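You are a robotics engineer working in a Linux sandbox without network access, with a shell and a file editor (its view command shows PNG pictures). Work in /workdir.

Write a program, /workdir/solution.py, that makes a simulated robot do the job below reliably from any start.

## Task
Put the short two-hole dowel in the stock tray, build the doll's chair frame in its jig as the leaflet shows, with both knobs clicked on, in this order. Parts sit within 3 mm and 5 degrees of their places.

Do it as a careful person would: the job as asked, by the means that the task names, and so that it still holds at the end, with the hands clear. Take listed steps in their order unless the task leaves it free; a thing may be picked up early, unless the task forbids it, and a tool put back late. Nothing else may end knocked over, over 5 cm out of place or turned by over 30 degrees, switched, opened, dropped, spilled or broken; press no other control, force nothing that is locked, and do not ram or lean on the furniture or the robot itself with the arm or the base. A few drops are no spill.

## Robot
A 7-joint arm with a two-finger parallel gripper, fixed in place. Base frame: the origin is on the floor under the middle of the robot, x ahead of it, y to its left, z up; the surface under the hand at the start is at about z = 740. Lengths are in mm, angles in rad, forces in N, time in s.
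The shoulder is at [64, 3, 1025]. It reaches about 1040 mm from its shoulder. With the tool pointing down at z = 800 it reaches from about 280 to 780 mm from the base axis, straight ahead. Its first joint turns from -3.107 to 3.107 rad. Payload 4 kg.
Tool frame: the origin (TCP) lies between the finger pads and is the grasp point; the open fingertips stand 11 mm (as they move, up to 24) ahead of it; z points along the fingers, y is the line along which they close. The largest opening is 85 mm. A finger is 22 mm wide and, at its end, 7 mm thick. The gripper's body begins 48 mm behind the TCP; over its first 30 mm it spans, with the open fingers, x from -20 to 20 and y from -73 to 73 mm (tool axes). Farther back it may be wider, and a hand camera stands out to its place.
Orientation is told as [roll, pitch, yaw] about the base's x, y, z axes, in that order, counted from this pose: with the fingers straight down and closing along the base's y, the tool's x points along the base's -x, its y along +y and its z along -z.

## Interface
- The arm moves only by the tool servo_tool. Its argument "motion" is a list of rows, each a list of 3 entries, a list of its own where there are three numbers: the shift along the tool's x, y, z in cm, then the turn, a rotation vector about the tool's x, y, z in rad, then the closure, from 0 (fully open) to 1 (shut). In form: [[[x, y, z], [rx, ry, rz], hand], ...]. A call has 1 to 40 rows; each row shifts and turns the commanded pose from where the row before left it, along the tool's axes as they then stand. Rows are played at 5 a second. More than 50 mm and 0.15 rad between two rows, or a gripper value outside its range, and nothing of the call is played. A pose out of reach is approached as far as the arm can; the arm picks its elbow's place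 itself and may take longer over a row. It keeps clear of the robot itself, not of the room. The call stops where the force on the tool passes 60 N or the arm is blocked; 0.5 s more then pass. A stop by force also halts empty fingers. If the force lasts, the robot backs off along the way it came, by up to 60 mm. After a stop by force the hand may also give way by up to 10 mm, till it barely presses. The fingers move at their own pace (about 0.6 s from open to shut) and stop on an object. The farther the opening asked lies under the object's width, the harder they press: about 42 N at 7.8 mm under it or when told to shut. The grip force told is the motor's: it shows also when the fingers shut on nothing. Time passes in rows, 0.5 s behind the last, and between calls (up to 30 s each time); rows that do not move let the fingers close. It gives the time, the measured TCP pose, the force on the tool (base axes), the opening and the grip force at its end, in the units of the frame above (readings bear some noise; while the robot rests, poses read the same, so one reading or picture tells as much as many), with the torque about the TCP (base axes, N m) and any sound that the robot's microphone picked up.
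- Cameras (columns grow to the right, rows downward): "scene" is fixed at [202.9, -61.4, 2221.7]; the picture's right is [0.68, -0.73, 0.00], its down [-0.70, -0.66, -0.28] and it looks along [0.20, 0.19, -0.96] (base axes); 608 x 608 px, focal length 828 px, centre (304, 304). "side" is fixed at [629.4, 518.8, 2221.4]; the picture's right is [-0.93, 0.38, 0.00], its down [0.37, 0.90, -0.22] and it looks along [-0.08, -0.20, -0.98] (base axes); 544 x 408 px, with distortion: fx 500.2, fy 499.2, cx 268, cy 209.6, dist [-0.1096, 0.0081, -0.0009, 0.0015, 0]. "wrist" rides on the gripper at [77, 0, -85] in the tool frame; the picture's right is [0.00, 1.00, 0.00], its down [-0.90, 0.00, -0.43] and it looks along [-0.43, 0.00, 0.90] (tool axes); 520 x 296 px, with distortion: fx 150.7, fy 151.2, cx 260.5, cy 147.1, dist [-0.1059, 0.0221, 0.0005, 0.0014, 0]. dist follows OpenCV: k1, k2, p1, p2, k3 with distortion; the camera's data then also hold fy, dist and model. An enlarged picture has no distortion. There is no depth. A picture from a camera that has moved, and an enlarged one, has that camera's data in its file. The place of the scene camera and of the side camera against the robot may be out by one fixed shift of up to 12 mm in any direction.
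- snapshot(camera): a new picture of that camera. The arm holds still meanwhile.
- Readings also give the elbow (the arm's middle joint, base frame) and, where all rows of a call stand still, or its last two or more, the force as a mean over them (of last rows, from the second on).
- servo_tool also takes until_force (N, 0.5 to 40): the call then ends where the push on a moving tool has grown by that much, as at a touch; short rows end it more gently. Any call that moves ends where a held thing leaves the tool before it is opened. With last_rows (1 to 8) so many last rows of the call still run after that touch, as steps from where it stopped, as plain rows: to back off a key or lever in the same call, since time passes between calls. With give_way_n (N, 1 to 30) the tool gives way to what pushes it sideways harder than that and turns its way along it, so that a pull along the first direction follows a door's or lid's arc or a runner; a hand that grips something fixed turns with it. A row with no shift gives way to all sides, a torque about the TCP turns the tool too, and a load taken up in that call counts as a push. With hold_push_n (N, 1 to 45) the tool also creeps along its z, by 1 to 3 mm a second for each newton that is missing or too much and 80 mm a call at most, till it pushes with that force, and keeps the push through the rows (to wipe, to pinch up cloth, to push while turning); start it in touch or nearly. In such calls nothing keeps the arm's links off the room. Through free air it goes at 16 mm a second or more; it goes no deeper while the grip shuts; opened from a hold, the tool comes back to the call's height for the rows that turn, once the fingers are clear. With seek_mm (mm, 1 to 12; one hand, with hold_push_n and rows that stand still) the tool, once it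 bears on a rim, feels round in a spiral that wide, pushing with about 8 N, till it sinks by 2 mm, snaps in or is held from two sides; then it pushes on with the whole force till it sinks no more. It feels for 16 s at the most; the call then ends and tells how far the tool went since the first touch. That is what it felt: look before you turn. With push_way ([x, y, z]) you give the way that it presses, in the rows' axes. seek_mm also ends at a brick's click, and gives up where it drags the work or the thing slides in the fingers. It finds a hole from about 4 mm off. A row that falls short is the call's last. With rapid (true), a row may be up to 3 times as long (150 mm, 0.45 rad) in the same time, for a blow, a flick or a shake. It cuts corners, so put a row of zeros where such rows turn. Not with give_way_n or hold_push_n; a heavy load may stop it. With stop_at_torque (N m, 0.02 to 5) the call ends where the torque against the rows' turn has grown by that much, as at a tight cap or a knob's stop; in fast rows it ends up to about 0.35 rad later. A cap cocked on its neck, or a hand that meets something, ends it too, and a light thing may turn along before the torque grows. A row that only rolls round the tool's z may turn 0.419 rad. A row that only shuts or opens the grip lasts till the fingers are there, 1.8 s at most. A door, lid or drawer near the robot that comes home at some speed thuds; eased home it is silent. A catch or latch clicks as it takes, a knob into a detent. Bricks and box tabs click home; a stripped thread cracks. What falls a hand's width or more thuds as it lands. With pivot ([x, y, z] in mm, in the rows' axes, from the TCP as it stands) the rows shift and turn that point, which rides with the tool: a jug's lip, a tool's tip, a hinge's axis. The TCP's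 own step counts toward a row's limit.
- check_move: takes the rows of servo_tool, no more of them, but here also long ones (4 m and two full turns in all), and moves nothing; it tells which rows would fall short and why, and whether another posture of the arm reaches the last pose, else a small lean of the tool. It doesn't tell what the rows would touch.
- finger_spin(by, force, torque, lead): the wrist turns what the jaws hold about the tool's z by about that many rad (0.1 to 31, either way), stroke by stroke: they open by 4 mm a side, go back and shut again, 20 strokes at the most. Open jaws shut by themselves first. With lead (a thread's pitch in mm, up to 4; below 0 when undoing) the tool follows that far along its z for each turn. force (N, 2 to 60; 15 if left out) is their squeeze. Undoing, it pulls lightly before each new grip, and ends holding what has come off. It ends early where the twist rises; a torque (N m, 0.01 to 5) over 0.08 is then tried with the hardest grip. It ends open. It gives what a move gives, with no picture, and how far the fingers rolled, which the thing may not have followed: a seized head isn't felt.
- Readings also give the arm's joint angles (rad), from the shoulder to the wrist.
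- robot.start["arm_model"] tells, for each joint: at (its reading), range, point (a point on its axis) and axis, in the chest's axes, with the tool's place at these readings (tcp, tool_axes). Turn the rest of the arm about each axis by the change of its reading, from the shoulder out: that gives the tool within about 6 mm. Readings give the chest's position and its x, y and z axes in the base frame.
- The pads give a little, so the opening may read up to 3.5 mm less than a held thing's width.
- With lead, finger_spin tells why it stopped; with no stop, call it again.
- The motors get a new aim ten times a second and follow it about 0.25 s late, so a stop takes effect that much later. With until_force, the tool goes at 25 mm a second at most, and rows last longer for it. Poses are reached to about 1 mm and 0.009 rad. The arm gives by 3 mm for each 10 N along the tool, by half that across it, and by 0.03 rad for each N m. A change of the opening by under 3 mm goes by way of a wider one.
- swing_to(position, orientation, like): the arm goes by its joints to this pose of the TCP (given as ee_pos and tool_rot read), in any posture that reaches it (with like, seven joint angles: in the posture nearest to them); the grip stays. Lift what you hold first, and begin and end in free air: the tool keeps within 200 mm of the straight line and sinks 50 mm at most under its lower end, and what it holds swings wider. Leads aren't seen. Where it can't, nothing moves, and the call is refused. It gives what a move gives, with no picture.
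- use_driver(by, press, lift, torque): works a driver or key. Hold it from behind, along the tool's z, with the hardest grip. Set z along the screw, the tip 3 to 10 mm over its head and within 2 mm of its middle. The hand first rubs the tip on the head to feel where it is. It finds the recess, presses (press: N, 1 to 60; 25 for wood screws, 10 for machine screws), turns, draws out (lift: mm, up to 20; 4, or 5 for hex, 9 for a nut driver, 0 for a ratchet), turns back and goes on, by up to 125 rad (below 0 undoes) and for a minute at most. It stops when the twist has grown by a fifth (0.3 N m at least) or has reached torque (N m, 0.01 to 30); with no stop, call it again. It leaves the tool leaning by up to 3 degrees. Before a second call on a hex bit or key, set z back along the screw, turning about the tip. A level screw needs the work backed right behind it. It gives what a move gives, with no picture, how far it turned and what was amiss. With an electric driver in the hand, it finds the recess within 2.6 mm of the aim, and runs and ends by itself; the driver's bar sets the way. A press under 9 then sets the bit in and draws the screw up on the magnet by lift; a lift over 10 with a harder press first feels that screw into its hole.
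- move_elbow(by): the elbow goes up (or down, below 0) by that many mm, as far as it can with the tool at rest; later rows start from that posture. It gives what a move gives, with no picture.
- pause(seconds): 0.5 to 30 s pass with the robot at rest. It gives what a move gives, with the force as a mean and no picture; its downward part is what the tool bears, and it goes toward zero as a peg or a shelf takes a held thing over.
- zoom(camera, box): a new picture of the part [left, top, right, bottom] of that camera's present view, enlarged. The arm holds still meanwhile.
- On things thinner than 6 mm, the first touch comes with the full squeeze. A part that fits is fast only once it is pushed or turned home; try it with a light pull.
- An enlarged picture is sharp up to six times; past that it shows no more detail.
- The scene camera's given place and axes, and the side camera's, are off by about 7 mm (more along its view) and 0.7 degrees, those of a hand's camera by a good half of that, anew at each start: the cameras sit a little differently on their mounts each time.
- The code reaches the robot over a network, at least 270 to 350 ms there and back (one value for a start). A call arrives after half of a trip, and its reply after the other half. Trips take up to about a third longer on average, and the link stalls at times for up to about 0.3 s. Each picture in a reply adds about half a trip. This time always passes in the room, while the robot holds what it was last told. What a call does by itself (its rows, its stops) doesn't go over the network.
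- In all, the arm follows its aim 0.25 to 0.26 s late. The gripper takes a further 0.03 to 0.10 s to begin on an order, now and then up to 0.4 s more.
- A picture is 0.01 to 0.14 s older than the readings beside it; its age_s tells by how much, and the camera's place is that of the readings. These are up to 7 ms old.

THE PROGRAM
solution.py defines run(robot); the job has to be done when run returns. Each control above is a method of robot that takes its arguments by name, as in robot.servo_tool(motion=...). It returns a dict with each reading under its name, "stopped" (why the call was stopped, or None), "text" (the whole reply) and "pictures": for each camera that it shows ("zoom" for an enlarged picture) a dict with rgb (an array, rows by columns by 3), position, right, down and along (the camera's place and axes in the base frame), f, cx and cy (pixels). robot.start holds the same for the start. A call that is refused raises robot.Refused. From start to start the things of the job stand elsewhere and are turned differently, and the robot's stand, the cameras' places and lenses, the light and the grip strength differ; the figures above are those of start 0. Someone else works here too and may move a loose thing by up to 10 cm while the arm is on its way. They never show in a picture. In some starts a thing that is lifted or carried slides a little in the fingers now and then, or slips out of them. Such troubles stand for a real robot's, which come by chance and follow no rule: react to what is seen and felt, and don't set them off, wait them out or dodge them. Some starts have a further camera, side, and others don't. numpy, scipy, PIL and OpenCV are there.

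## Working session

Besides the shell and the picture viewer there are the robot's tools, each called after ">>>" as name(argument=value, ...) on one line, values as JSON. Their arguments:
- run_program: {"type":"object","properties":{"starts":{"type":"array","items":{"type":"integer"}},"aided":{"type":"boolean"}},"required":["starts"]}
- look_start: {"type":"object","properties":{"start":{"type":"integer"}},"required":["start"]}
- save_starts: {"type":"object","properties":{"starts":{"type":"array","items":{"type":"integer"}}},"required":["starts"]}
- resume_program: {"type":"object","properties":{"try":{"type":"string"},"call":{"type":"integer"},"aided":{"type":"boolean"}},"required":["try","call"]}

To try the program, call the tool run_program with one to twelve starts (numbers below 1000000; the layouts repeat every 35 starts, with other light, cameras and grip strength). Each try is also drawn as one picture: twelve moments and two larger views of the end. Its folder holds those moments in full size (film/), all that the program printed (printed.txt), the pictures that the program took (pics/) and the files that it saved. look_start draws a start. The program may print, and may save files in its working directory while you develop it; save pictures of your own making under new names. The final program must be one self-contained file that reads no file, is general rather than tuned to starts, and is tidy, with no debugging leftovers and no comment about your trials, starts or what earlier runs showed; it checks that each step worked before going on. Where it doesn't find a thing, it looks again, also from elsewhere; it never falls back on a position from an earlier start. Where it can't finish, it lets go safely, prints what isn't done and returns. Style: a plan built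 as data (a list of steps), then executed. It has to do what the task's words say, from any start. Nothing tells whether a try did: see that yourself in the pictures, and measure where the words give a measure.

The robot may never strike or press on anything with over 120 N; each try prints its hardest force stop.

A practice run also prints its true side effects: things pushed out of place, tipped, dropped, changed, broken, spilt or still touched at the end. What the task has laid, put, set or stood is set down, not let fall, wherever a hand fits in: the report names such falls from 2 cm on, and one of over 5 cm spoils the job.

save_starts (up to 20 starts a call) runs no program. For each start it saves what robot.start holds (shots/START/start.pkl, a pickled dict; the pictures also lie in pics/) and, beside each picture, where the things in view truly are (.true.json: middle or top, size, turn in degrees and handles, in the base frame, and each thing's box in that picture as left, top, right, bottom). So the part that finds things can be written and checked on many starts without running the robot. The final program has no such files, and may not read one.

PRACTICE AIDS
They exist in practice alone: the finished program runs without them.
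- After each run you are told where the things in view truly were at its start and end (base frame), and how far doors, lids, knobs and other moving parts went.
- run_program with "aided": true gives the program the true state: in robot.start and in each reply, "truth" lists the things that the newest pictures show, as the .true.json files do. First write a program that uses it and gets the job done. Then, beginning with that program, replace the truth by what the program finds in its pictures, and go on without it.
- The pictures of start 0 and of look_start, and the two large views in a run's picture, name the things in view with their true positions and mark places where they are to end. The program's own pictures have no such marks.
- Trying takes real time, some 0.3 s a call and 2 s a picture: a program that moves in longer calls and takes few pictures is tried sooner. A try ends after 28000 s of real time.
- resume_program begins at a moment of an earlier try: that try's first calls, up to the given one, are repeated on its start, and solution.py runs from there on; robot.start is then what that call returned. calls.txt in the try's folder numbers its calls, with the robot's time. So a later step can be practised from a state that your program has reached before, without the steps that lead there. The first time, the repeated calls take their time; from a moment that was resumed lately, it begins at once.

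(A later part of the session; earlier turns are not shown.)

```bash
cd /workdir && cat src/*.py | diff - solution.py && echo same && ls runs | tail -14 && ls runs/035_start266 && wc -l solution.py
```

```text
same
034_start32
034_start7
035_start255
035_start256
035_start257
035_start258
035_start259
035_start260
035_start261
035_start262
035_start263
035_start264
035_start265
035_start266
calls.txt
film.png
printed.txt
solution.py
2078 solution.py
```

View /workdir/runs/035_start266/film.png

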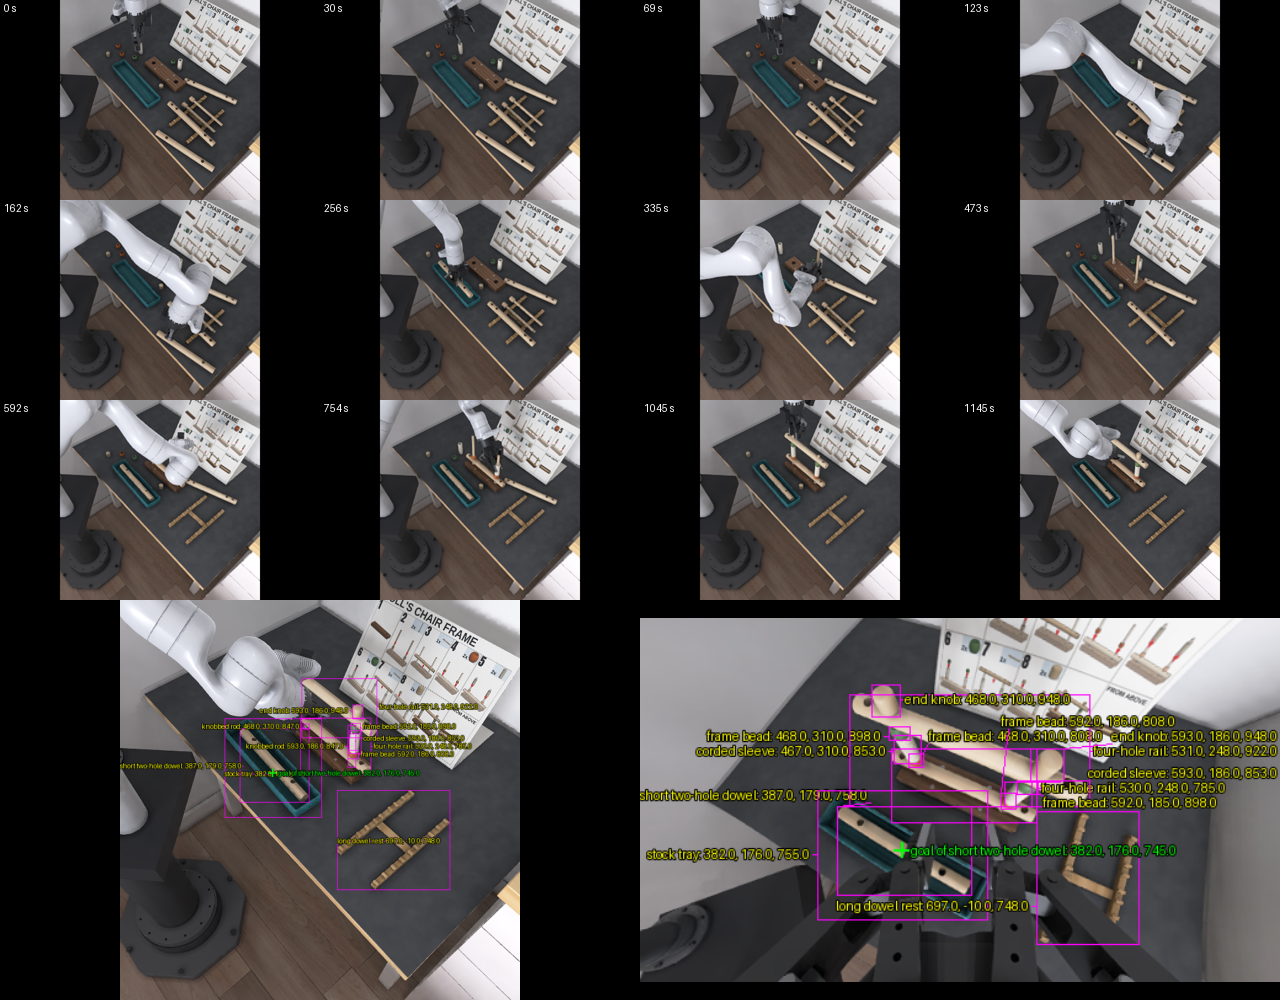

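View /workdir/runs/035_start262/film.png

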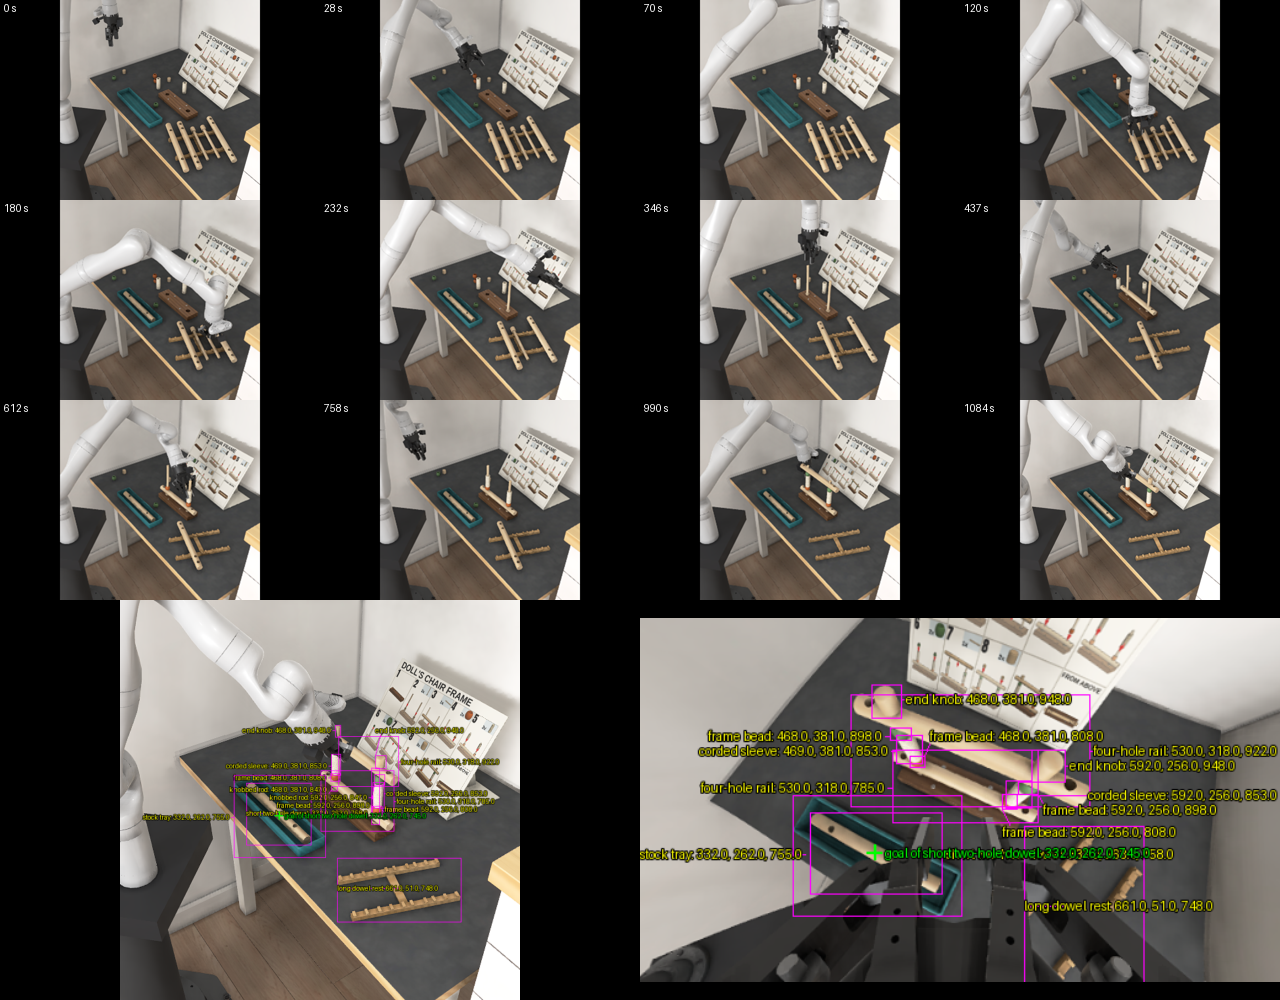

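```bash
cd /workdir && for d in runs/035_start*; do echo "== $d"; cmp $d/solution.py solution.py; cat $d/printed.txt | tail -20; done
```

```text
== runs/035_start255
== runs/035_start256
thread the upper rail on by its inner holes: the rail had to be moved first
== runs/035_start257
== runs/035_start258
== runs/035_start259
== runs/035_start260
click the second knob on: the knob had to be moved first
== runs/035_start261
thread the upper rail on by its inner holes: the rail had to be moved first
== runs/035_start262
thread the first green bead on: the green bead did not come between the fingers
== runs/035_start263
== runs/035_start264
== runs/035_start265
== runs/035_start266
put the two-hole dowel in the stock tray: a move was stopped: stopped in row 9: the held thing left the tool; the commanded pose is now the measured one
stand the second rod in the jig: the rod has swung in the fingers
```

```bash
cd /workdir && python3 -c "
from PIL import Image
import glob
fs=sorted(glob.glob('runs/035_start*/film.png'))
for k in range(2):
    W=Image.new('RGB',(1280,3*370))
    for i,f in enumerate(fs[6*k:6*k+6]):
        W.paste(Image.open(f).crop((640,615,1280,985)),((i%2)*640,(i//2)*370))
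    W.save('/tmp/ends%d.png'%k)
print(fs)
"; grep -n "tray" solution.py | head -60
```

```text
['runs/035_start255/film.png', 'runs/035_start256/film.png', 'runs/035_start257/film.png', 'runs/035_start258/film.png', 'runs/035_start259/film.png', 'runs/035_start260/film.png', 'runs/035_start261/film.png', 'runs/035_start262/film.png', 'runs/035_start263/film.png', 'runs/035_start264/film.png', 'runs/035_start265/film.png', 'runs/035_start266/film.png']
1:"""Puts the two-hole dowel in the stock tray and builds the doll's chair frame in its jig.
557:TRAY = Shape("tray", "teal", [rounded((-TRAY_HALF[0], -TRAY_HALF[1], 0), (*TRAY_HALF, TRAY_HEIGHT), 4)])
1213:            astray = 0 if azimuth is None else angle_between(level(heading), level(azimuth))
1214:            costs.append(5 * abs(tilt - slant) + 4 * (stretch - 1) + 1.5 * astray)
1411:        if thing.shape is not TRAY:  # the load hides too much of the tray to measure it better than before
1640:    how: str  # "lay" in the tray, "stand" in a socket, "thread" on the rods or "click" on a tip
1650:        """How far the part sinks from where it first meets the tray, socket or rod."""
1667:    Step("put the two-hole dowel in the stock tray", DOWEL, "lay", 0, TRAY_FLOOR),
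1681:TRAY_PLAY = 21  # how far the dowel can roll to either side in the tray
1701:    def tray(self):
1704:            raise Trouble("the tray was not found")
1708:        base = self.tray() if step.how == "lay" else self.bench.jig
1717:        """The part's pose where it first meets the tray, socket or rod."""
1900:            self.bench.confirm(self.tray())
2053:        """Looks for a part that went astray between its pick and the place, and for the tray it was bound for."""
```

View /tmp/ends0.png

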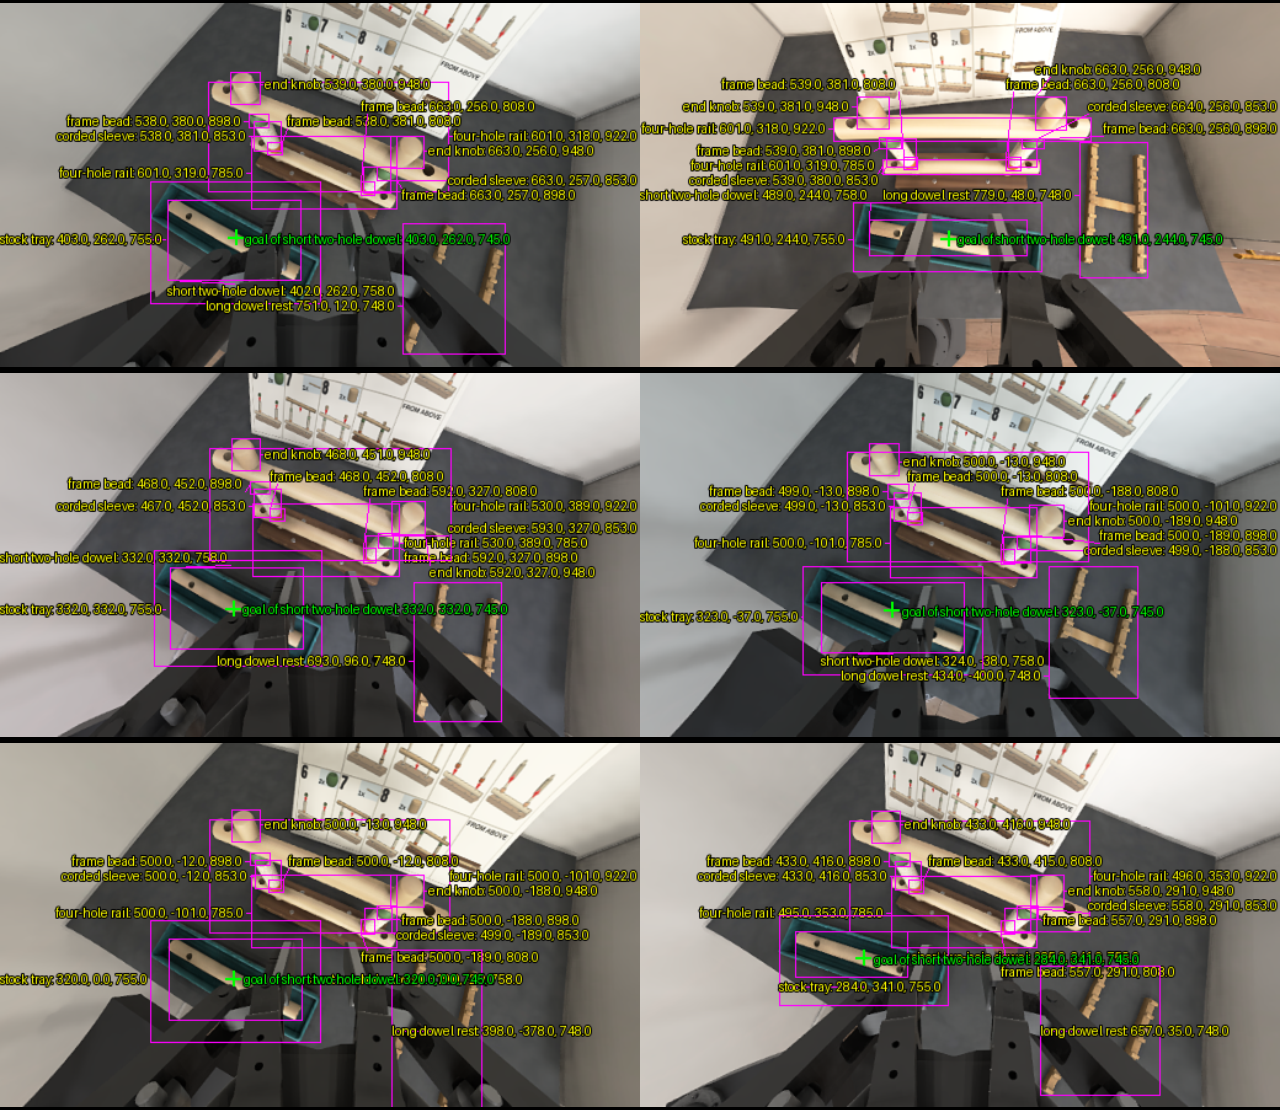

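View /tmp/ends1.png

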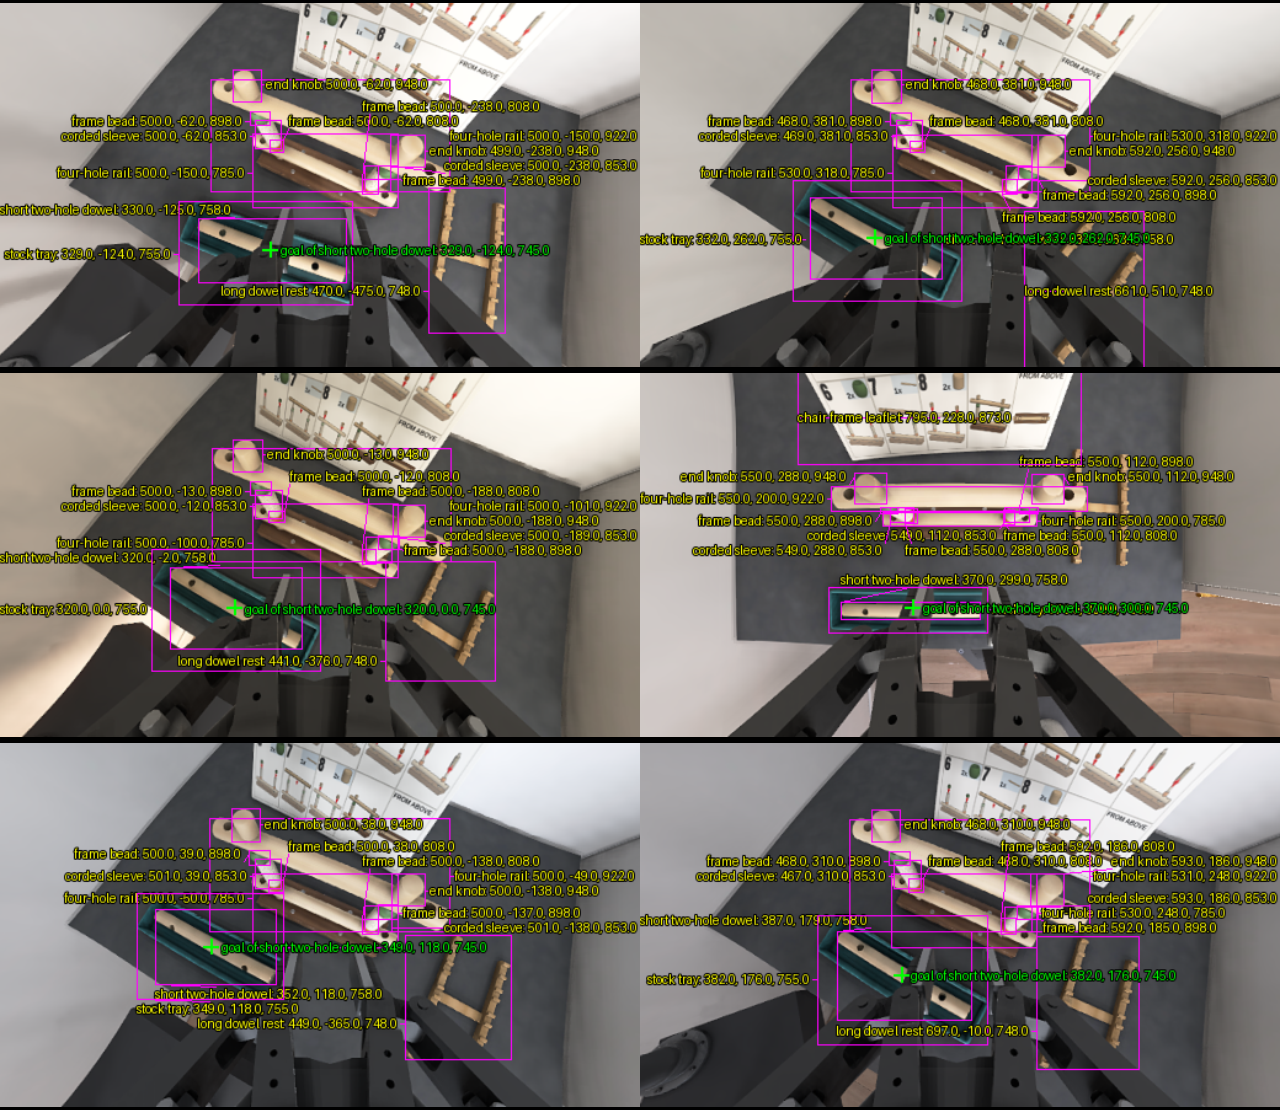

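>>> run_program(starts=[267,268,269,270,271,272,273,274,275,276,277,278])

```text
start 267: the program ran to its end; ended at 949 s after 405 calls; force stops 0; side effects: none; picture: runs/036_start267/film.png
truly, at the start (base frame, mm): short two-hole dowel middle [606.0, 19.0, 765.0], turned -51.0 degrees; stock tray inside top [262.0, 262.0, 745.0], turned -45.0 degrees; knobbed rod middle [691.0, 84.0, 758.0], turned 38.0 degrees; four-hole rail middle [650.0, 54.0, 765.0], turned -51.0 degrees; frame bead middle [512.0, 404.0, 751.0], turned 131.0 degrees; frame bead middle [346.0, 286.0, 751.0], turned 101.0 degrees; corded sleeve middle [296.0, 370.0, 774.0], turned -141.0 degrees; knobbed rod middle [731.0, 115.0, 758.0], turned 38.0 degrees; four-hole rail middle [769.0, 149.0, 765.0], turned -51.0 degrees; frame bead middle [362.0, 560.0, 751.0], turned 136.0 degrees; frame bead middle [114.0, 543.0, 751.0], turned 100.0 degrees; corded sleeve middle [259.0, 568.0, 774.0], turned -74.0 degrees; end knob middle [294.0, 504.0, 752.0], turned 78.0 degrees; end knob middle [264.0, 406.0, 752.0], turned -91.0 degrees; stock tray middle [262.0, 262.0, 755.0], turned -45.0 degrees
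truly, at the end (base frame, mm): short two-hole dowel middle [262.0, 262.0, 758.0], turned -45.0 degrees; stock tray inside top [262.0, 262.0, 745.0], turned -45.0 degrees; knobbed rod middle [397.0, 380.0, 847.0], turned -23.0 degrees; four-hole rail middle [459.0, 318.0, 922.0], turned -45.0 degrees; frame bead middle [397.0, 381.0, 808.0], turned 151.0 degrees; frame bead middle [397.0, 381.0, 898.0], turned 51.0 degrees; corded sleeve middle [398.0, 380.0, 853.0], turned -141.0 degrees; knobbed rod middle [522.0, 256.0, 847.0], turned -63.0 degrees; four-hole rail middle [459.0, 319.0, 785.0], turned -45.0 degrees; frame bead middle [522.0, 256.0, 808.0], turned 115.0 degrees; frame bead middle [522.0, 257.0, 898.0], turned 50.0 degrees; corded sleeve middle [522.0, 257.0, 853.0], turned -124.0 degrees; end knob middle [522.0, 256.0, 948.0], turned 30.0 degrees; end knob middle [397.0, 380.0, 948.0], turned -123.0 degrees; stock tray middle [262.0, 262.0, 755.0], turned -45.0 degrees; long dowel rest middle [687.0, 84.0, 748.0], turned -51.0 degrees

start 268: the program ran to its end; ended at 927 s after 412 calls; force stops 0; side effects: none; picture: runs/036_start268/film.png
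truly, at the start (base frame, mm): short two-hole dowel middle [400.0, -485.0, 765.0], turned -85.0 degrees; stock tray inside top [300.0, -58.0, 745.0], turned 98.0 degrees; knobbed rod middle [507.0, -478.0, 758.0], turned 5.0 degrees; four-hole rail middle [456.0, -480.0, 765.0], turned -85.0 degrees; frame bead middle [534.0, 106.0, 751.0], turned -109.0 degrees; frame bead middle [620.0, 5.0, 751.0], turned 140.0 degrees; corded sleeve middle [324.0, 158.0, 774.0], turned -61.0 degrees; knobbed rod middle [558.0, -473.0, 758.0], turned 5.0 degrees; four-hole rail middle [648.0, -533.0, 753.0], turned -96.0 degrees; frame bead middle [395.0, 266.0, 751.0], turned -104.0 degrees; frame bead middle [581.0, -57.0, 751.0], turned 143.0 degrees; corded sleeve middle [564.0, 37.0, 774.0], turned 151.0 degrees; end knob middle [408.0, -61.0, 752.0], turned -32.0 degrees; end knob middle [490.0, 252.0, 752.0], turned 35.0 degrees; chair frame leaflet middle [802.0, -70.0, 873.0], turned -87.0 degrees; stock tray middle [300.0, -58.0, 755.0], turned 98.0 degrees
truly, at the end (base frame, mm): short two-hole dowel middle [302.0, -57.0, 758.0], turned -82.0 degrees; stock tray inside top [300.0, -58.0, 745.0], turned 98.0 degrees; knobbed rod middle [500.0, -62.0, 847.0], turned 64.0 degrees; four-hole rail middle [500.0, -150.0, 785.0], turned -90.0 degrees; frame bead middle [500.0, -63.0, 808.0], turned -148.0 degrees; frame bead middle [500.0, -238.0, 898.0], turned 121.0 degrees; corded sleeve middle [500.0, -62.0, 853.0], turned -131.0 degrees; knobbed rod middle [500.0, -238.0, 847.0], turned 36.0 degrees; four-hole rail middle [500.0, -151.0, 922.0], turned -90.0 degrees; frame bead middle [500.0, -239.0, 808.0], turned -173.0 degrees; frame bead middle [500.0,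 -62.0, 898.0], turned 163.0 degrees; corded sleeve middle [499.0, -239.0, 853.0], turned 132.0 degrees; end knob middle [500.0, -62.0, 948.0], turned -51.0 degrees; end knob middle [500.0, -238.0, 948.0], turned -24.0 degrees; stock tray middle [300.0, -58.0, 755.0], turned 98.0 degrees; long dowel rest middle [505.0, -476.0, 748.0], turned -85.0 degrees

start 269: the program ran to its end; ended at 981 s after 421 calls; force stops 0; side effects: none; picture: runs/036_start269/film.png
truly, at the start (base frame, mm): short two-hole dowel middle [635.0, -77.0, 765.0], turned -70.0 degrees; stock tray inside top [347.0, 243.0, 745.0], turned 140.0 degrees; knobbed rod middle [736.0, -43.0, 758.0], turned 20.0 degrees; four-hole rail middle [687.0, -58.0, 765.0], turned -70.0 degrees; frame bead middle [511.0, 589.0, 751.0], turned -101.0 degrees; frame bead middle [333.0, 533.0, 751.0], turned 175.0 degrees; corded sleeve middle [400.0, 437.0, 774.0], turned 133.0 degrees; knobbed rod middle [784.0, -25.0, 758.0], turned 20.0 degrees; four-hole rail middle [831.0, -5.0, 765.0], turned -70.0 degrees; frame bead middle [467.0, 268.0, 751.0], turned -2.0 degrees; frame bead middle [149.0, 546.0, 751.0], turned 23.0 degrees; corded sleeve middle [450.0, 511.0, 774.0], turned 86.0 degrees; end knob middle [494.0, 453.0, 752.0], turned -133.0 degrees; end knob middle [302.0, 455.0, 752.0], turned -175.0 degrees; long dowel rest middle [733.0, -41.0, 748.0], turned -70.0 degrees; stock tray middle [347.0, 243.0, 755.0], turned 140.0 degrees
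truly, at the end (base frame, mm): short two-hole dowel middle [347.0, 242.0, 758.0], turned -41.0 degrees; stock tray inside top [347.0, 243.0, 745.0], turned 140.0 degrees; knobbed rod middle [503.0, 345.0, 847.0], turned 85.0 degrees; four-hole rail middle [566.0, 283.0, 785.0], turned -45.0 degrees; frame bead middle [628.0, 221.0, 808.0], turned -110.0 degrees; frame bead middle [628.0, 221.0, 898.0], turned 115.0 degrees; corded sleeve middle [628.0, 220.0, 853.0], turned 114.0 degrees; knobbed rod middle [628.0, 221.0, 847.0], turned -23.0 degrees; four-hole rail middle [566.0, 283.0, 922.0], turned -45.0 degrees; frame bead middle [503.0, 345.0, 808.0], turned 7.0 degrees; frame bead middle [504.0, 345.0, 898.0], turned -37.0 degrees; corded sleeve middle [504.0, 345.0, 853.0], turned 67.0 degrees; end knob middle [503.0, 345.0, 948.0], turned -152.0 degrees; end knob middle [628.0, 221.0, 948.0], turned -165.0 degrees; stock tray middle [347.0, 243.0, 755.0], turned 140.0 degrees; chair frame leaflet middle [779.0, 341.0, 873.0], turned -43.0 degrees
click the second knob on: the knob was not where it had been

start 270: the program ran to its end; ended at 944 s after 407 calls; force stops 0; side effects: none; picture: runs/036_start270/film.png
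truly, at the start (base frame, mm): short two-hole dowel middle [487.0, 23.0, 753.0], turned -52.0 degrees; stock tray inside top [297.0, 297.0, 745.0], turned -45.0 degrees; knobbed rod middle [648.0, 61.0, 758.0], turned 40.0 degrees; four-hole rail middle [607.0, 30.0, 765.0], turned -49.0 degrees; frame bead middle [365.0, 445.0, 751.0], turned 175.0 degrees; frame bead middle [301.0, 525.0, 751.0], turned -78.0 degrees; corded sleeve middle [543.0, 397.0, 774.0], turned 33.0 degrees; knobbed rod middle [686.0, 94.0, 758.0], turned 40.0 degrees; four-hole rail middle [713.0, 294.0, 753.0], turned -55.0 degrees; frame bead middle [85.0, 621.0, 751.0], turned -14.0 degrees; frame bead middle [496.0, 519.0, 751.0], turned 2.0 degrees; corded sleeve middle [213.0, 604.0, 774.0], turned -47.0 degrees; end knob middle [592.0, 457.0, 752.0], turned -51.0 degrees; end knob middle [386.0, 501.0, 752.0], turned 4.0 degrees; stock tray middle [297.0, 297.0, 755.0], turned -45.0 degrees
truly, at the end (base frame, mm): short two-hole dowel middle [297.0, 295.0, 758.0], turned -45.0 degrees; stock tray inside top [297.0, 297.0, 745.0], turned -45.0 degrees; knobbed rod middle [433.0, 416.0, 847.0], turned 103.0 degrees; four-hole rail middle [495.0, 354.0, 785.0], turned 135.0 degrees; frame bead middle [433.0, 416.0, 808.0], turned 175.0 degrees; frame bead middle [557.0, 292.0, 898.0], turned -108.0 degrees; corded sleeve middle [432.0, 417.0, 853.0], turned 53.0 degrees; knobbed rod middle [557.0, 292.0, 847.0], turned -23.0 degrees; four-hole rail middle [495.0, 354.0, 922.0], turned -45.0 degrees; frame bead middle [557.0, 292.0, 808.0], turned -34.0 degrees; frame bead middle [432.0, 417.0, 898.0], turned 22.0 degrees; corded sleeve middle [557.0, 291.0, 853.0], turned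 -107.0 degrees; end knob middle [557.0, 292.0, 948.0], turned -110.0 degrees; end knob middle [432.0, 416.0, 948.0], turned -6.0 degrees; stock tray middle [297.0, 297.0, 755.0], turned -45.0 degrees; long dowel rest middle [644.0, 61.0, 748.0], turned -50.0 degrees

start 271: the program ran to its end; ended at 1072 s after 455 calls; force stops 0; side effects: none; picture: runs/036_start271/film.png
truly, at the start (base frame, mm): short two-hole dowel middle [654.0, -40.0, 753.0], turned 152.0 degrees; stock tray inside top [297.0, 297.0, 745.0], turned -45.0 degrees; knobbed rod middle [691.0, 121.0, 758.0], turned 45.0 degrees; four-hole rail middle [653.0, 86.0, 765.0], turned -45.0 degrees; frame bead middle [313.0, 454.0, 751.0], turned 67.0 degrees; frame bead middle [188.0, 616.0, 751.0], turned 19.0 degrees; corded sleeve middle [458.0, 648.0, 774.0], turned 44.0 degrees; knobbed rod middle [727.0, 157.0, 758.0], turned 45.0 degrees; four-hole rail middle [846.0, 246.0, 753.0], turned 136.0 degrees; frame bead middle [279.0, 654.0, 751.0], turned 150.0 degrees; frame bead middle [422.0, 312.0, 751.0], turned -45.0 degrees; corded sleeve middle [447.0, 505.0, 774.0], turned 25.0 degrees; end knob middle [281.0, 507.0, 752.0], turned 150.0 degrees; end knob middle [219.0, 476.0, 752.0], turned 154.0 degrees; stock tray middle [297.0, 297.0, 755.0], turned -45.0 degrees
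truly, at the end (base frame, mm): short two-hole dowel middle [297.0, 296.0, 758.0], turned 135.0 degrees; stock tray inside top [297.0, 297.0, 745.0], turned -45.0 degrees; knobbed rod middle [433.0, 416.0, 847.0], turned 94.0 degrees; four-hole rail middle [495.0, 353.0, 785.0], turned -45.0 degrees; frame bead middle [433.0, 415.0, 808.0], turned 68.0 degrees; frame bead middle [558.0, 291.0, 898.0], turned -41.0 degrees; corded sleeve middle [558.0, 291.0, 853.0], turned -16.0 degrees; knobbed rod middle [557.0, 291.0, 847.0], turned 69.0 degrees; four-hole rail middle [495.0, 353.0, 922.0], turned -45.0 degrees; frame bead middle [557.0, 291.0, 808.0], turned 80.0 degrees; frame bead middle [433.0, 415.0, 898.0], turned -35.0 degrees; corded sleeve middle [433.0, 415.0, 853.0], turned 14.0 degrees; end knob middle [557.0, 291.0, 948.0], turned 120.0 degrees; end knob middle [433.0, 416.0, 948.0], turned -167.0 degrees; stock tray middle [297.0, 297.0, 755.0], turned -45.0 degrees; long dowel rest middle [687.0, 121.0, 748.0], turned -45.0 degrees
thread the upper rail on by its inner holes: the rail had to be moved first

start 272: the program ran to its end; ended at 912 s after 404 calls; force stops 0; side effects: none; picture: runs/036_start272/film.png
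truly, at the start (base frame, mm): short two-hole dowel middle [689.0, -29.0, 765.0], turned -28.0 degrees; stock tray inside top [421.0, 229.0, 745.0], turned -49.0 degrees; knobbed rod middle [742.0, 64.0, 758.0], turned 61.0 degrees; four-hole rail middle [716.0, 20.0, 765.0], turned -28.0 degrees; frame bead middle [268.0, 396.0, 751.0], turned 116.0 degrees; frame bead middle [343.0, 568.0, 751.0], turned 15.0 degrees; corded sleeve middle [552.0, 476.0, 774.0], turned -100.0 degrees; knobbed rod middle [766.0, 109.0, 758.0], turned 61.0 degrees; four-hole rail middle [900.0, 144.0, 753.0], turned -45.0 degrees; frame bead middle [466.0, 437.0, 751.0], turned -59.0 degrees; frame bead middle [427.0, 390.0, 751.0], turned 164.0 degrees; corded sleeve middle [288.0, 467.0, 774.0], turned 101.0 degrees; end knob middle [563.0, 529.0, 752.0], turned -23.0 degrees; end knob middle [382.0, 618.0, 752.0], turned 115.0 degrees; stock tray middle [421.0, 229.0, 755.0], turned -49.0 degrees
truly, at the end (base frame, mm): short two-hole dowel middle [422.0, 229.0, 758.0], turned -49.0 degrees; stock tray inside top [421.0, 229.0, 745.0], turned -49.0 degrees; knobbed rod middle [539.0, 381.0, 847.0], turned 81.0 degrees; four-hole rail middle [601.0, 318.0, 785.0], turned -45.0 degrees; frame bead middle [539.0, 381.0, 808.0], turned 96.0 degrees; frame bead middle [663.0, 256.0, 898.0], turned -35.0 degrees; corded sleeve middle [539.0, 381.0, 853.0], turned -111.0 degrees; knobbed rod middle [663.0, 256.0, 847.0], turned 46.0 degrees; four-hole rail middle [600.0, 319.0, 922.0], turned -45.0 degrees; frame bead middle [663.0, 256.0, 808.0], turned -39.0 degrees; frame bead middle [539.0, 381.0, 898.0], turned -166.0 degrees; corded sleeve middle [663.0, 257.0, 853.0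], turned 30.0 degrees; end knob middle [663.0, 256.0, 948.0], turned -84.0 degrees; end knob middle [539.0, 381.0, 948.0], turned 25.0 degrees; stock tray middle [421.0, 229.0, 755.0], turned -49.0 degrees; long dowel rest middle [739.0, 63.0, 748.0], turned -28.0 degrees

start 273: the program ran to its end; ended at 926 s after 409 calls; force stops 0; side effects: none; picture: runs/036_start273/film.png
truly, at the start (base frame, mm): short two-hole dowel middle [664.0, 78.0, 765.0], turned -49.0 degrees; stock tray inside top [370.0, 268.0, 745.0], turned 140.0 degrees; knobbed rod middle [746.0, 146.0, 758.0], turned 41.0 degrees; four-hole rail middle [706.0, 115.0, 765.0], turned -49.0 degrees; frame bead middle [404.0, 394.0, 751.0], turned 34.0 degrees; frame bead middle [310.0, 685.0, 751.0], turned 23.0 degrees; corded sleeve middle [302.0, 601.0, 774.0], turned 37.0 degrees; knobbed rod middle [784.0, 180.0, 758.0], turned 41.0 degrees; four-hole rail middle [629.0, 397.0, 753.0], turned -53.0 degrees; frame bead middle [275.0, 518.0, 751.0], turned 153.0 degrees; frame bead middle [497.0, 267.0, 751.0], turned 78.0 degrees; corded sleeve middle [437.0, 325.0, 774.0], turned -22.0 degrees; end knob middle [358.0, 446.0, 752.0], turned -57.0 degrees; end knob middle [437.0, 522.0, 752.0], turned -91.0 degrees; stock tray middle [370.0, 268.0, 755.0], turned 140.0 degrees
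truly, at the end (base frame, mm): short two-hole dowel middle [370.0, 268.0, 758.0], turned -39.0 degrees; stock tray inside top [370.0, 268.0, 745.0], turned 141.0 degrees; knobbed rod middle [504.0, 416.0, 847.0], turned 66.0 degrees; four-hole rail middle [566.0, 354.0, 785.0], turned -45.0 degrees; frame bead middle [504.0, 416.0, 808.0], turned 44.0 degrees; frame bead middle [628.0, 291.0, 898.0], turned -7.0 degrees; corded sleeve middle [628.0, 291.0, 853.0], turned -3.0 degrees; knobbed rod middle [628.0, 291.0, 847.0], turned 44.0 degrees; four-hole rail middle [566.0, 353.0, 922.0], turned -45.0 degrees; frame bead middle [628.0, 291.0, 808.0], turned 113.0 degrees; frame bead middle [504.0, 416.0, 898.0], turned 139.0 degrees; corded sleeve middle [503.0, 416.0, 853.0], turned -42.0 degrees; end knob middle [628.0, 291.0, 948.0], turned -27.0 degrees; end knob middle [504.0, 416.0, 948.0], turned -131.0 degrees; stock tray middle [370.0, 268.0, 755.0], turned 141.0 degrees; long dowel rest middle [742.0, 147.0, 748.0], turned -48.0 degrees

start 274: the program ran to its end; ended at 930 s after 404 calls; force stops 0; side effects: none; picture: runs/036_start274/film.png
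truly, at the start (base frame, mm): short two-hole dowel middle [652.0, -102.0, 763.0], turned -58.0 degrees; stock tray inside top [297.0, 226.0, 745.0], turned -45.0 degrees; knobbed rod middle [702.0, 22.0, 758.0], turned 32.0 degrees; four-hole rail middle [657.0, -3.0, 765.0], turned -58.0 degrees; frame bead middle [355.0, 320.0, 751.0], turned -74.0 degrees; frame bead middle [598.0, 287.0, 751.0], turned -7.0 degrees; corded sleeve middle [352.0, 466.0, 774.0], turned 89.0 degrees; knobbed rod middle [745.0, 48.0, 758.0], turned 32.0 degrees; four-hole rail middle [856.0, 50.0, 753.0], turned 107.0 degrees; frame bead middle [436.0, 241.0, 751.0], turned -161.0 degrees; frame bead middle [254.0, 459.0, 751.0], turned -90.0 degrees; corded sleeve middle [327.0, 381.0, 774.0], turned 175.0 degrees; end knob middle [127.0, 397.0, 752.0], turned -114.0 degrees; end knob middle [331.0, 599.0, 752.0], turned 18.0 degrees; chair frame leaflet middle [681.0, 396.0, 873.0], turned -47.0 degrees; stock tray middle [297.0, 226.0, 755.0], turned -45.0 degrees
truly, at the end (base frame, mm): short two-hole dowel middle [298.0, 226.0, 758.0], turned -45.0 degrees; stock tray inside top [297.0, 226.0, 745.0], turned -45.0 degrees; knobbed rod middle [433.0, 345.0, 847.0], turned 102.0 degrees; four-hole rail middle [495.0, 283.0, 785.0], turned 135.0 degrees; frame bead middle [433.0, 346.0, 808.0], turned -94.0 degrees; frame bead middle [433.0, 345.0, 898.0], turned -17.0 degrees; corded sleeve middle [557.0, 220.0, 853.0], turned 59.0 degrees; knobbed rod middle [557.0, 221.0, 847.0], turned 90.0 degrees; four-hole rail middle [495.0, 283.0, 922.0], turned 135.0 degrees; frame bead middle [557.0, 220.0, 808.0], turned -161.0 degrees; frame bead middle [557.0, 220.0, 898.0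], turned -150.0 degrees; corded sleeve middle [432.0, 346.0, 853.0], turned -175.0 degrees; end knob middle [433.0, 345.0, 948.0], turned 176.0 degrees; end knob middle [557.0, 221.0, 948.0], turned -62.0 degrees; stock tray middle [297.0, 226.0, 755.0], turned -45.0 degrees; chair frame leaflet middle [681.0, 396.0, 873.0], turned -47.0 degrees

start 275: the program ran to its end; ended at 944 s after 404 calls; force stops 0; side effects: none; picture: runs/036_start275/film.png
truly, at the start (base frame, mm): short two-hole dowel middle [606.0, -59.0, 753.0], turned 106.0 degrees; stock tray inside top [368.0, 226.0, 745.0], turned -45.0 degrees; knobbed rod middle [762.0, -29.0, 758.0], turned 25.0 degrees; four-hole rail middle [715.0, -48.0, 765.0], turned -65.0 degrees; frame bead middle [296.0, 504.0, 751.0], turned -132.0 degrees; frame bead middle [640.0, 368.0, 751.0], turned 122.0 degrees; corded sleeve middle [564.0, 156.0, 774.0], turned -143.0 degrees; knobbed rod middle [808.0, -7.0, 758.0], turned 25.0 degrees; four-hole rail middle [853.0, 17.0, 765.0], turned -65.0 degrees; frame bead middle [539.0, 459.0, 751.0], turned -145.0 degrees; frame bead middle [437.0, 331.0, 751.0], turned 137.0 degrees; corded sleeve middle [504.0, 538.0, 774.0], turned -65.0 degrees; end knob middle [464.0, 435.0, 752.0], turned 135.0 degrees; end knob middle [305.0, 607.0, 752.0], turned -100.0 degrees
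truly, at the end (base frame, mm): short two-hole dowel middle [368.0, 227.0, 758.0], turned 136.0 degrees; stock tray inside top [368.0, 226.0, 745.0], turned -45.0 degrees; knobbed rod middle [503.0, 345.0, 847.0], turned 82.0 degrees; four-hole rail middle [566.0, 283.0, 785.0], turned -45.0 degrees; frame bead middle [628.0, 221.0, 808.0], turned -161.0 degrees; frame bead middle [628.0, 221.0, 898.0], turned 102.0 degrees; corded sleeve middle [503.0, 346.0, 853.0], turned -143.0 degrees; knobbed rod middle [628.0, 221.0, 847.0], turned -45.0 degrees; four-hole rail middle [566.0, 283.0, 922.0], turned -45.0 degrees; frame bead middle [503.0, 346.0, 808.0], turned -165.0 degrees; frame bead middle [503.0, 346.0, 898.0], turned 157.0 degrees; corded sleeve middle [628.0, 221.0, 853.0], turned -95.0 degrees; end knob middle [503.0, 345.0, 948.0], turned 124.0 degrees; end knob middle [628.0, 221.0, 948.0], turned 150.0 degrees; stock tray middle [368.0, 226.0, 755.0], turned -45.0 degrees; long dowel rest middle [758.0, -27.0, 748.0], turned -65.0 degrees

start 276: the program ran to its end; ended at 916 s after 408 calls; force stops 0; side effects: none; picture: runs/036_start276/film.png
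truly, at the start (base frame, mm): short two-hole dowel middle [681.0, -23.0, 765.0], turned -34.0 degrees; stock tray inside top [386.0, 283.0, 745.0], turned 143.0 degrees; knobbed rod middle [743.0, 63.0, 758.0], turned 55.0 degrees; four-hole rail middle [712.0, 23.0, 765.0], turned -34.0 degrees; frame bead middle [539.0, 508.0, 751.0], turned 56.0 degrees; frame bead middle [345.0, 517.0, 751.0], turned 34.0 degrees; corded sleeve middle [653.0, 463.0, 774.0], turned -114.0 degrees; knobbed rod middle [772.0, 106.0, 758.0], turned 55.0 degrees; four-hole rail middle [799.0, 149.0, 765.0], turned -34.0 degrees; frame bead middle [407.0, 431.0, 751.0], turned -136.0 degrees; frame bead middle [566.0, 247.0, 751.0], turned -172.0 degrees; corded sleeve middle [276.0, 642.0, 774.0], turned 42.0 degrees; end knob middle [221.0, 422.0, 752.0], turned 89.0 degrees; end knob middle [502.0, 633.0, 752.0], turned 134.0 degrees; stock tray middle [386.0, 283.0, 755.0], turned 143.0 degrees
truly, at the end (base frame, mm): short two-hole dowel middle [387.0, 283.0, 758.0], turned -37.0 degrees; stock tray inside top [386.0, 283.0, 745.0], turned 143.0 degrees; knobbed rod middle [503.0, 416.0, 847.0], turned 88.0 degrees; four-hole rail middle [566.0, 354.0, 922.0], turned -45.0 degrees; frame bead middle [503.0, 416.0, 808.0], turned 56.0 degrees; frame bead middle [628.0, 292.0, 898.0], turned -7.0 degrees; corded sleeve middle [629.0, 291.0, 853.0], turned -139.0 degrees; knobbed rod middle [628.0, 292.0, 847.0], turned 49.0 degrees; four-hole rail middle [566.0, 354.0, 785.0], turned -45.0 degrees; frame bead middle [628.0, 292.0, 808.0], turned -126.0 degrees; frame bead middle [503.0, 416.0, 898.0], turned -162.0 degrees; corded sleeve middle [503.0, 416.0, 853.0],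 turned 12.0 degrees; end knob middle [503.0, 416.0, 948.0], turned 51.0 degrees; end knob middle [628.0, 292.0, 948.0], turned 79.0 degrees; stock tray middle [386.0, 283.0, 755.0], turned 143.0 degrees; long dowel rest middle [740.0, 63.0, 748.0], turned -34.0 degrees
stand the first rod in the jig: the rod has swung in the fingers

start 277: the program ran to its end; ended at 1033 s after 437 calls; force stops 0; side effects: none; picture: runs/036_start277/film.png
truly, at the start (base frame, mm): short two-hole dowel middle [580.0, 118.0, 765.0], turned -63.0 degrees; stock tray inside top [203.0, 367.0, 745.0], turned -54.0 degrees; knobbed rod middle [677.0, 163.0, 758.0], turned 26.0 degrees; four-hole rail middle [630.0, 143.0, 765.0], turned -63.0 degrees; frame bead middle [377.0, 569.0, 751.0], turned -30.0 degrees; frame bead middle [297.0, 445.0, 751.0], turned -16.0 degrees; corded sleeve middle [269.0, 766.0, 774.0], turned 134.0 degrees; knobbed rod middle [722.0, 186.0, 758.0], turned 26.0 degrees; four-hole rail middle [858.0, 182.0, 753.0], turned 107.0 degrees; frame bead middle [346.0, 716.0, 751.0], turned 48.0 degrees; frame bead middle [566.0, 426.0, 751.0], turned -138.0 degrees; corded sleeve middle [276.0, 498.0, 774.0], turned 124.0 degrees; end knob middle [324.0, 541.0, 752.0], turned 126.0 degrees; end knob middle [263.0, 618.0, 752.0], turned 42.0 degrees; stock tray middle [203.0, 367.0, 755.0], turned -54.0 degrees
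truly, at the end (base frame, mm): short two-hole dowel middle [202.0, 365.0, 758.0], turned -54.0 degrees; stock tray inside top [203.0, 367.0, 745.0], turned -54.0 degrees; knobbed rod middle [397.0, 451.0, 847.0], turned 101.0 degrees; four-hole rail middle [459.0, 389.0, 785.0], turned -45.0 degrees; frame bead middle [397.0, 451.0, 808.0], turned -60.0 degrees; frame bead middle [522.0, 327.0, 898.0], turned -36.0 degrees; corded sleeve middle [522.0, 326.0, 853.0], turned 134.0 degrees; knobbed rod middle [522.0, 327.0, 847.0], turned -29.0 degrees; four-hole rail middle [460.0, 389.0, 922.0], turned 135.0 degrees; frame bead middle [522.0, 327.0, 808.0], turned -52.0 degrees; frame bead middle [398.0, 451.0, 898.0], turned -117.0 degrees; corded sleeve middle [397.0, 451.0, 853.0], turned 124.0 degrees; end knob middle [397.0, 451.0, 948.0], turned 116.0 degrees; end knob middle [522.0, 327.0, 948.0], turned -28.0 degrees; stock tray middle [203.0, 367.0, 755.0], turned -54.0 degrees; chair frame leaflet middle [601.0, 665.0, 873.0], turned -40.0 degrees
thread the upper rail on by its inner holes: seen from close by, the rail needs another grip
thread the upper rail on by its inner holes: the rail had to be moved first

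start 278: the program ran to its end; ended at 985 s after 428 calls; force stops 0; side effects: none; picture: runs/036_start278/film.png
truly, at the start (base frame, mm): short two-hole dowel middle [545.0, -75.0, 765.0], turned -46.0 degrees; stock tray inside top [262.0, 262.0, 745.0], turned -45.0 degrees; knobbed rod middle [624.0, -2.0, 758.0], turned 44.0 degrees; four-hole rail middle [585.0, -36.0, 765.0], turned -46.0 degrees; frame bead middle [438.0, 117.0, 751.0], turned 24.0 degrees; frame bead middle [298.0, 498.0, 751.0], turned -179.0 degrees; corded sleeve middle [326.0, 385.0, 774.0], turned 52.0 degrees; knobbed rod middle [661.0, 33.0, 758.0], turned 44.0 degrees; four-hole rail middle [695.0, 71.0, 765.0], turned -46.0 degrees; frame bead middle [231.0, 507.0, 751.0], turned -139.0 degrees; frame bead middle [95.0, 428.0, 751.0], turned 112.0 degrees; corded sleeve middle [370.0, 464.0, 774.0], turned -120.0 degrees; end knob middle [249.0, 410.0, 752.0], turned -107.0 degrees; end knob middle [497.0, 454.0, 752.0], turned 45.0 degrees; long dowel rest middle [620.0, -2.0, 748.0], turned -46.0 degrees
truly, at the end (base frame, mm): short two-hole dowel middle [257.0, 257.0, 758.0], turned -45.0 degrees; stock tray inside top [262.0, 262.0, 745.0], turned -45.0 degrees; knobbed rod middle [397.0, 381.0, 847.0], turned 103.0 degrees; four-hole rail middle [460.0, 319.0, 785.0], turned 135.0 degrees; frame bead middle [522.0, 256.0, 808.0], turned 23.0 degrees; frame bead middle [522.0, 256.0, 898.0], turned 139.0 degrees; corded sleeve middle [397.0, 380.0, 853.0], turned 62.0 degrees; knobbed rod middle [522.0, 256.0, 847.0], turned 91.0 degrees; four-hole rail middle [460.0, 318.0, 922.0], turned -45.0 degrees; frame bead middle [397.0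, 381.0, 808.0], turned -178.0 degrees; frame bead middle [397.0, 381.0, 898.0], turned 52.0 degrees; corded sleeve middle [522.0, 256.0, 853.0], turned -150.0 degrees; end knob middle [397.0, 381.0, 948.0], turned -146.0 degrees; end knob middle [522.0, 256.0, 948.0], turned 5.0 degrees; stock tray middle [262.0, 262.0, 755.0], turned -45.0 degrees; long dowel rest middle [620.0, -3.0, 748.0], turned -46.0 degrees
thread the first sleeve on: the green bead was not where it had been
```

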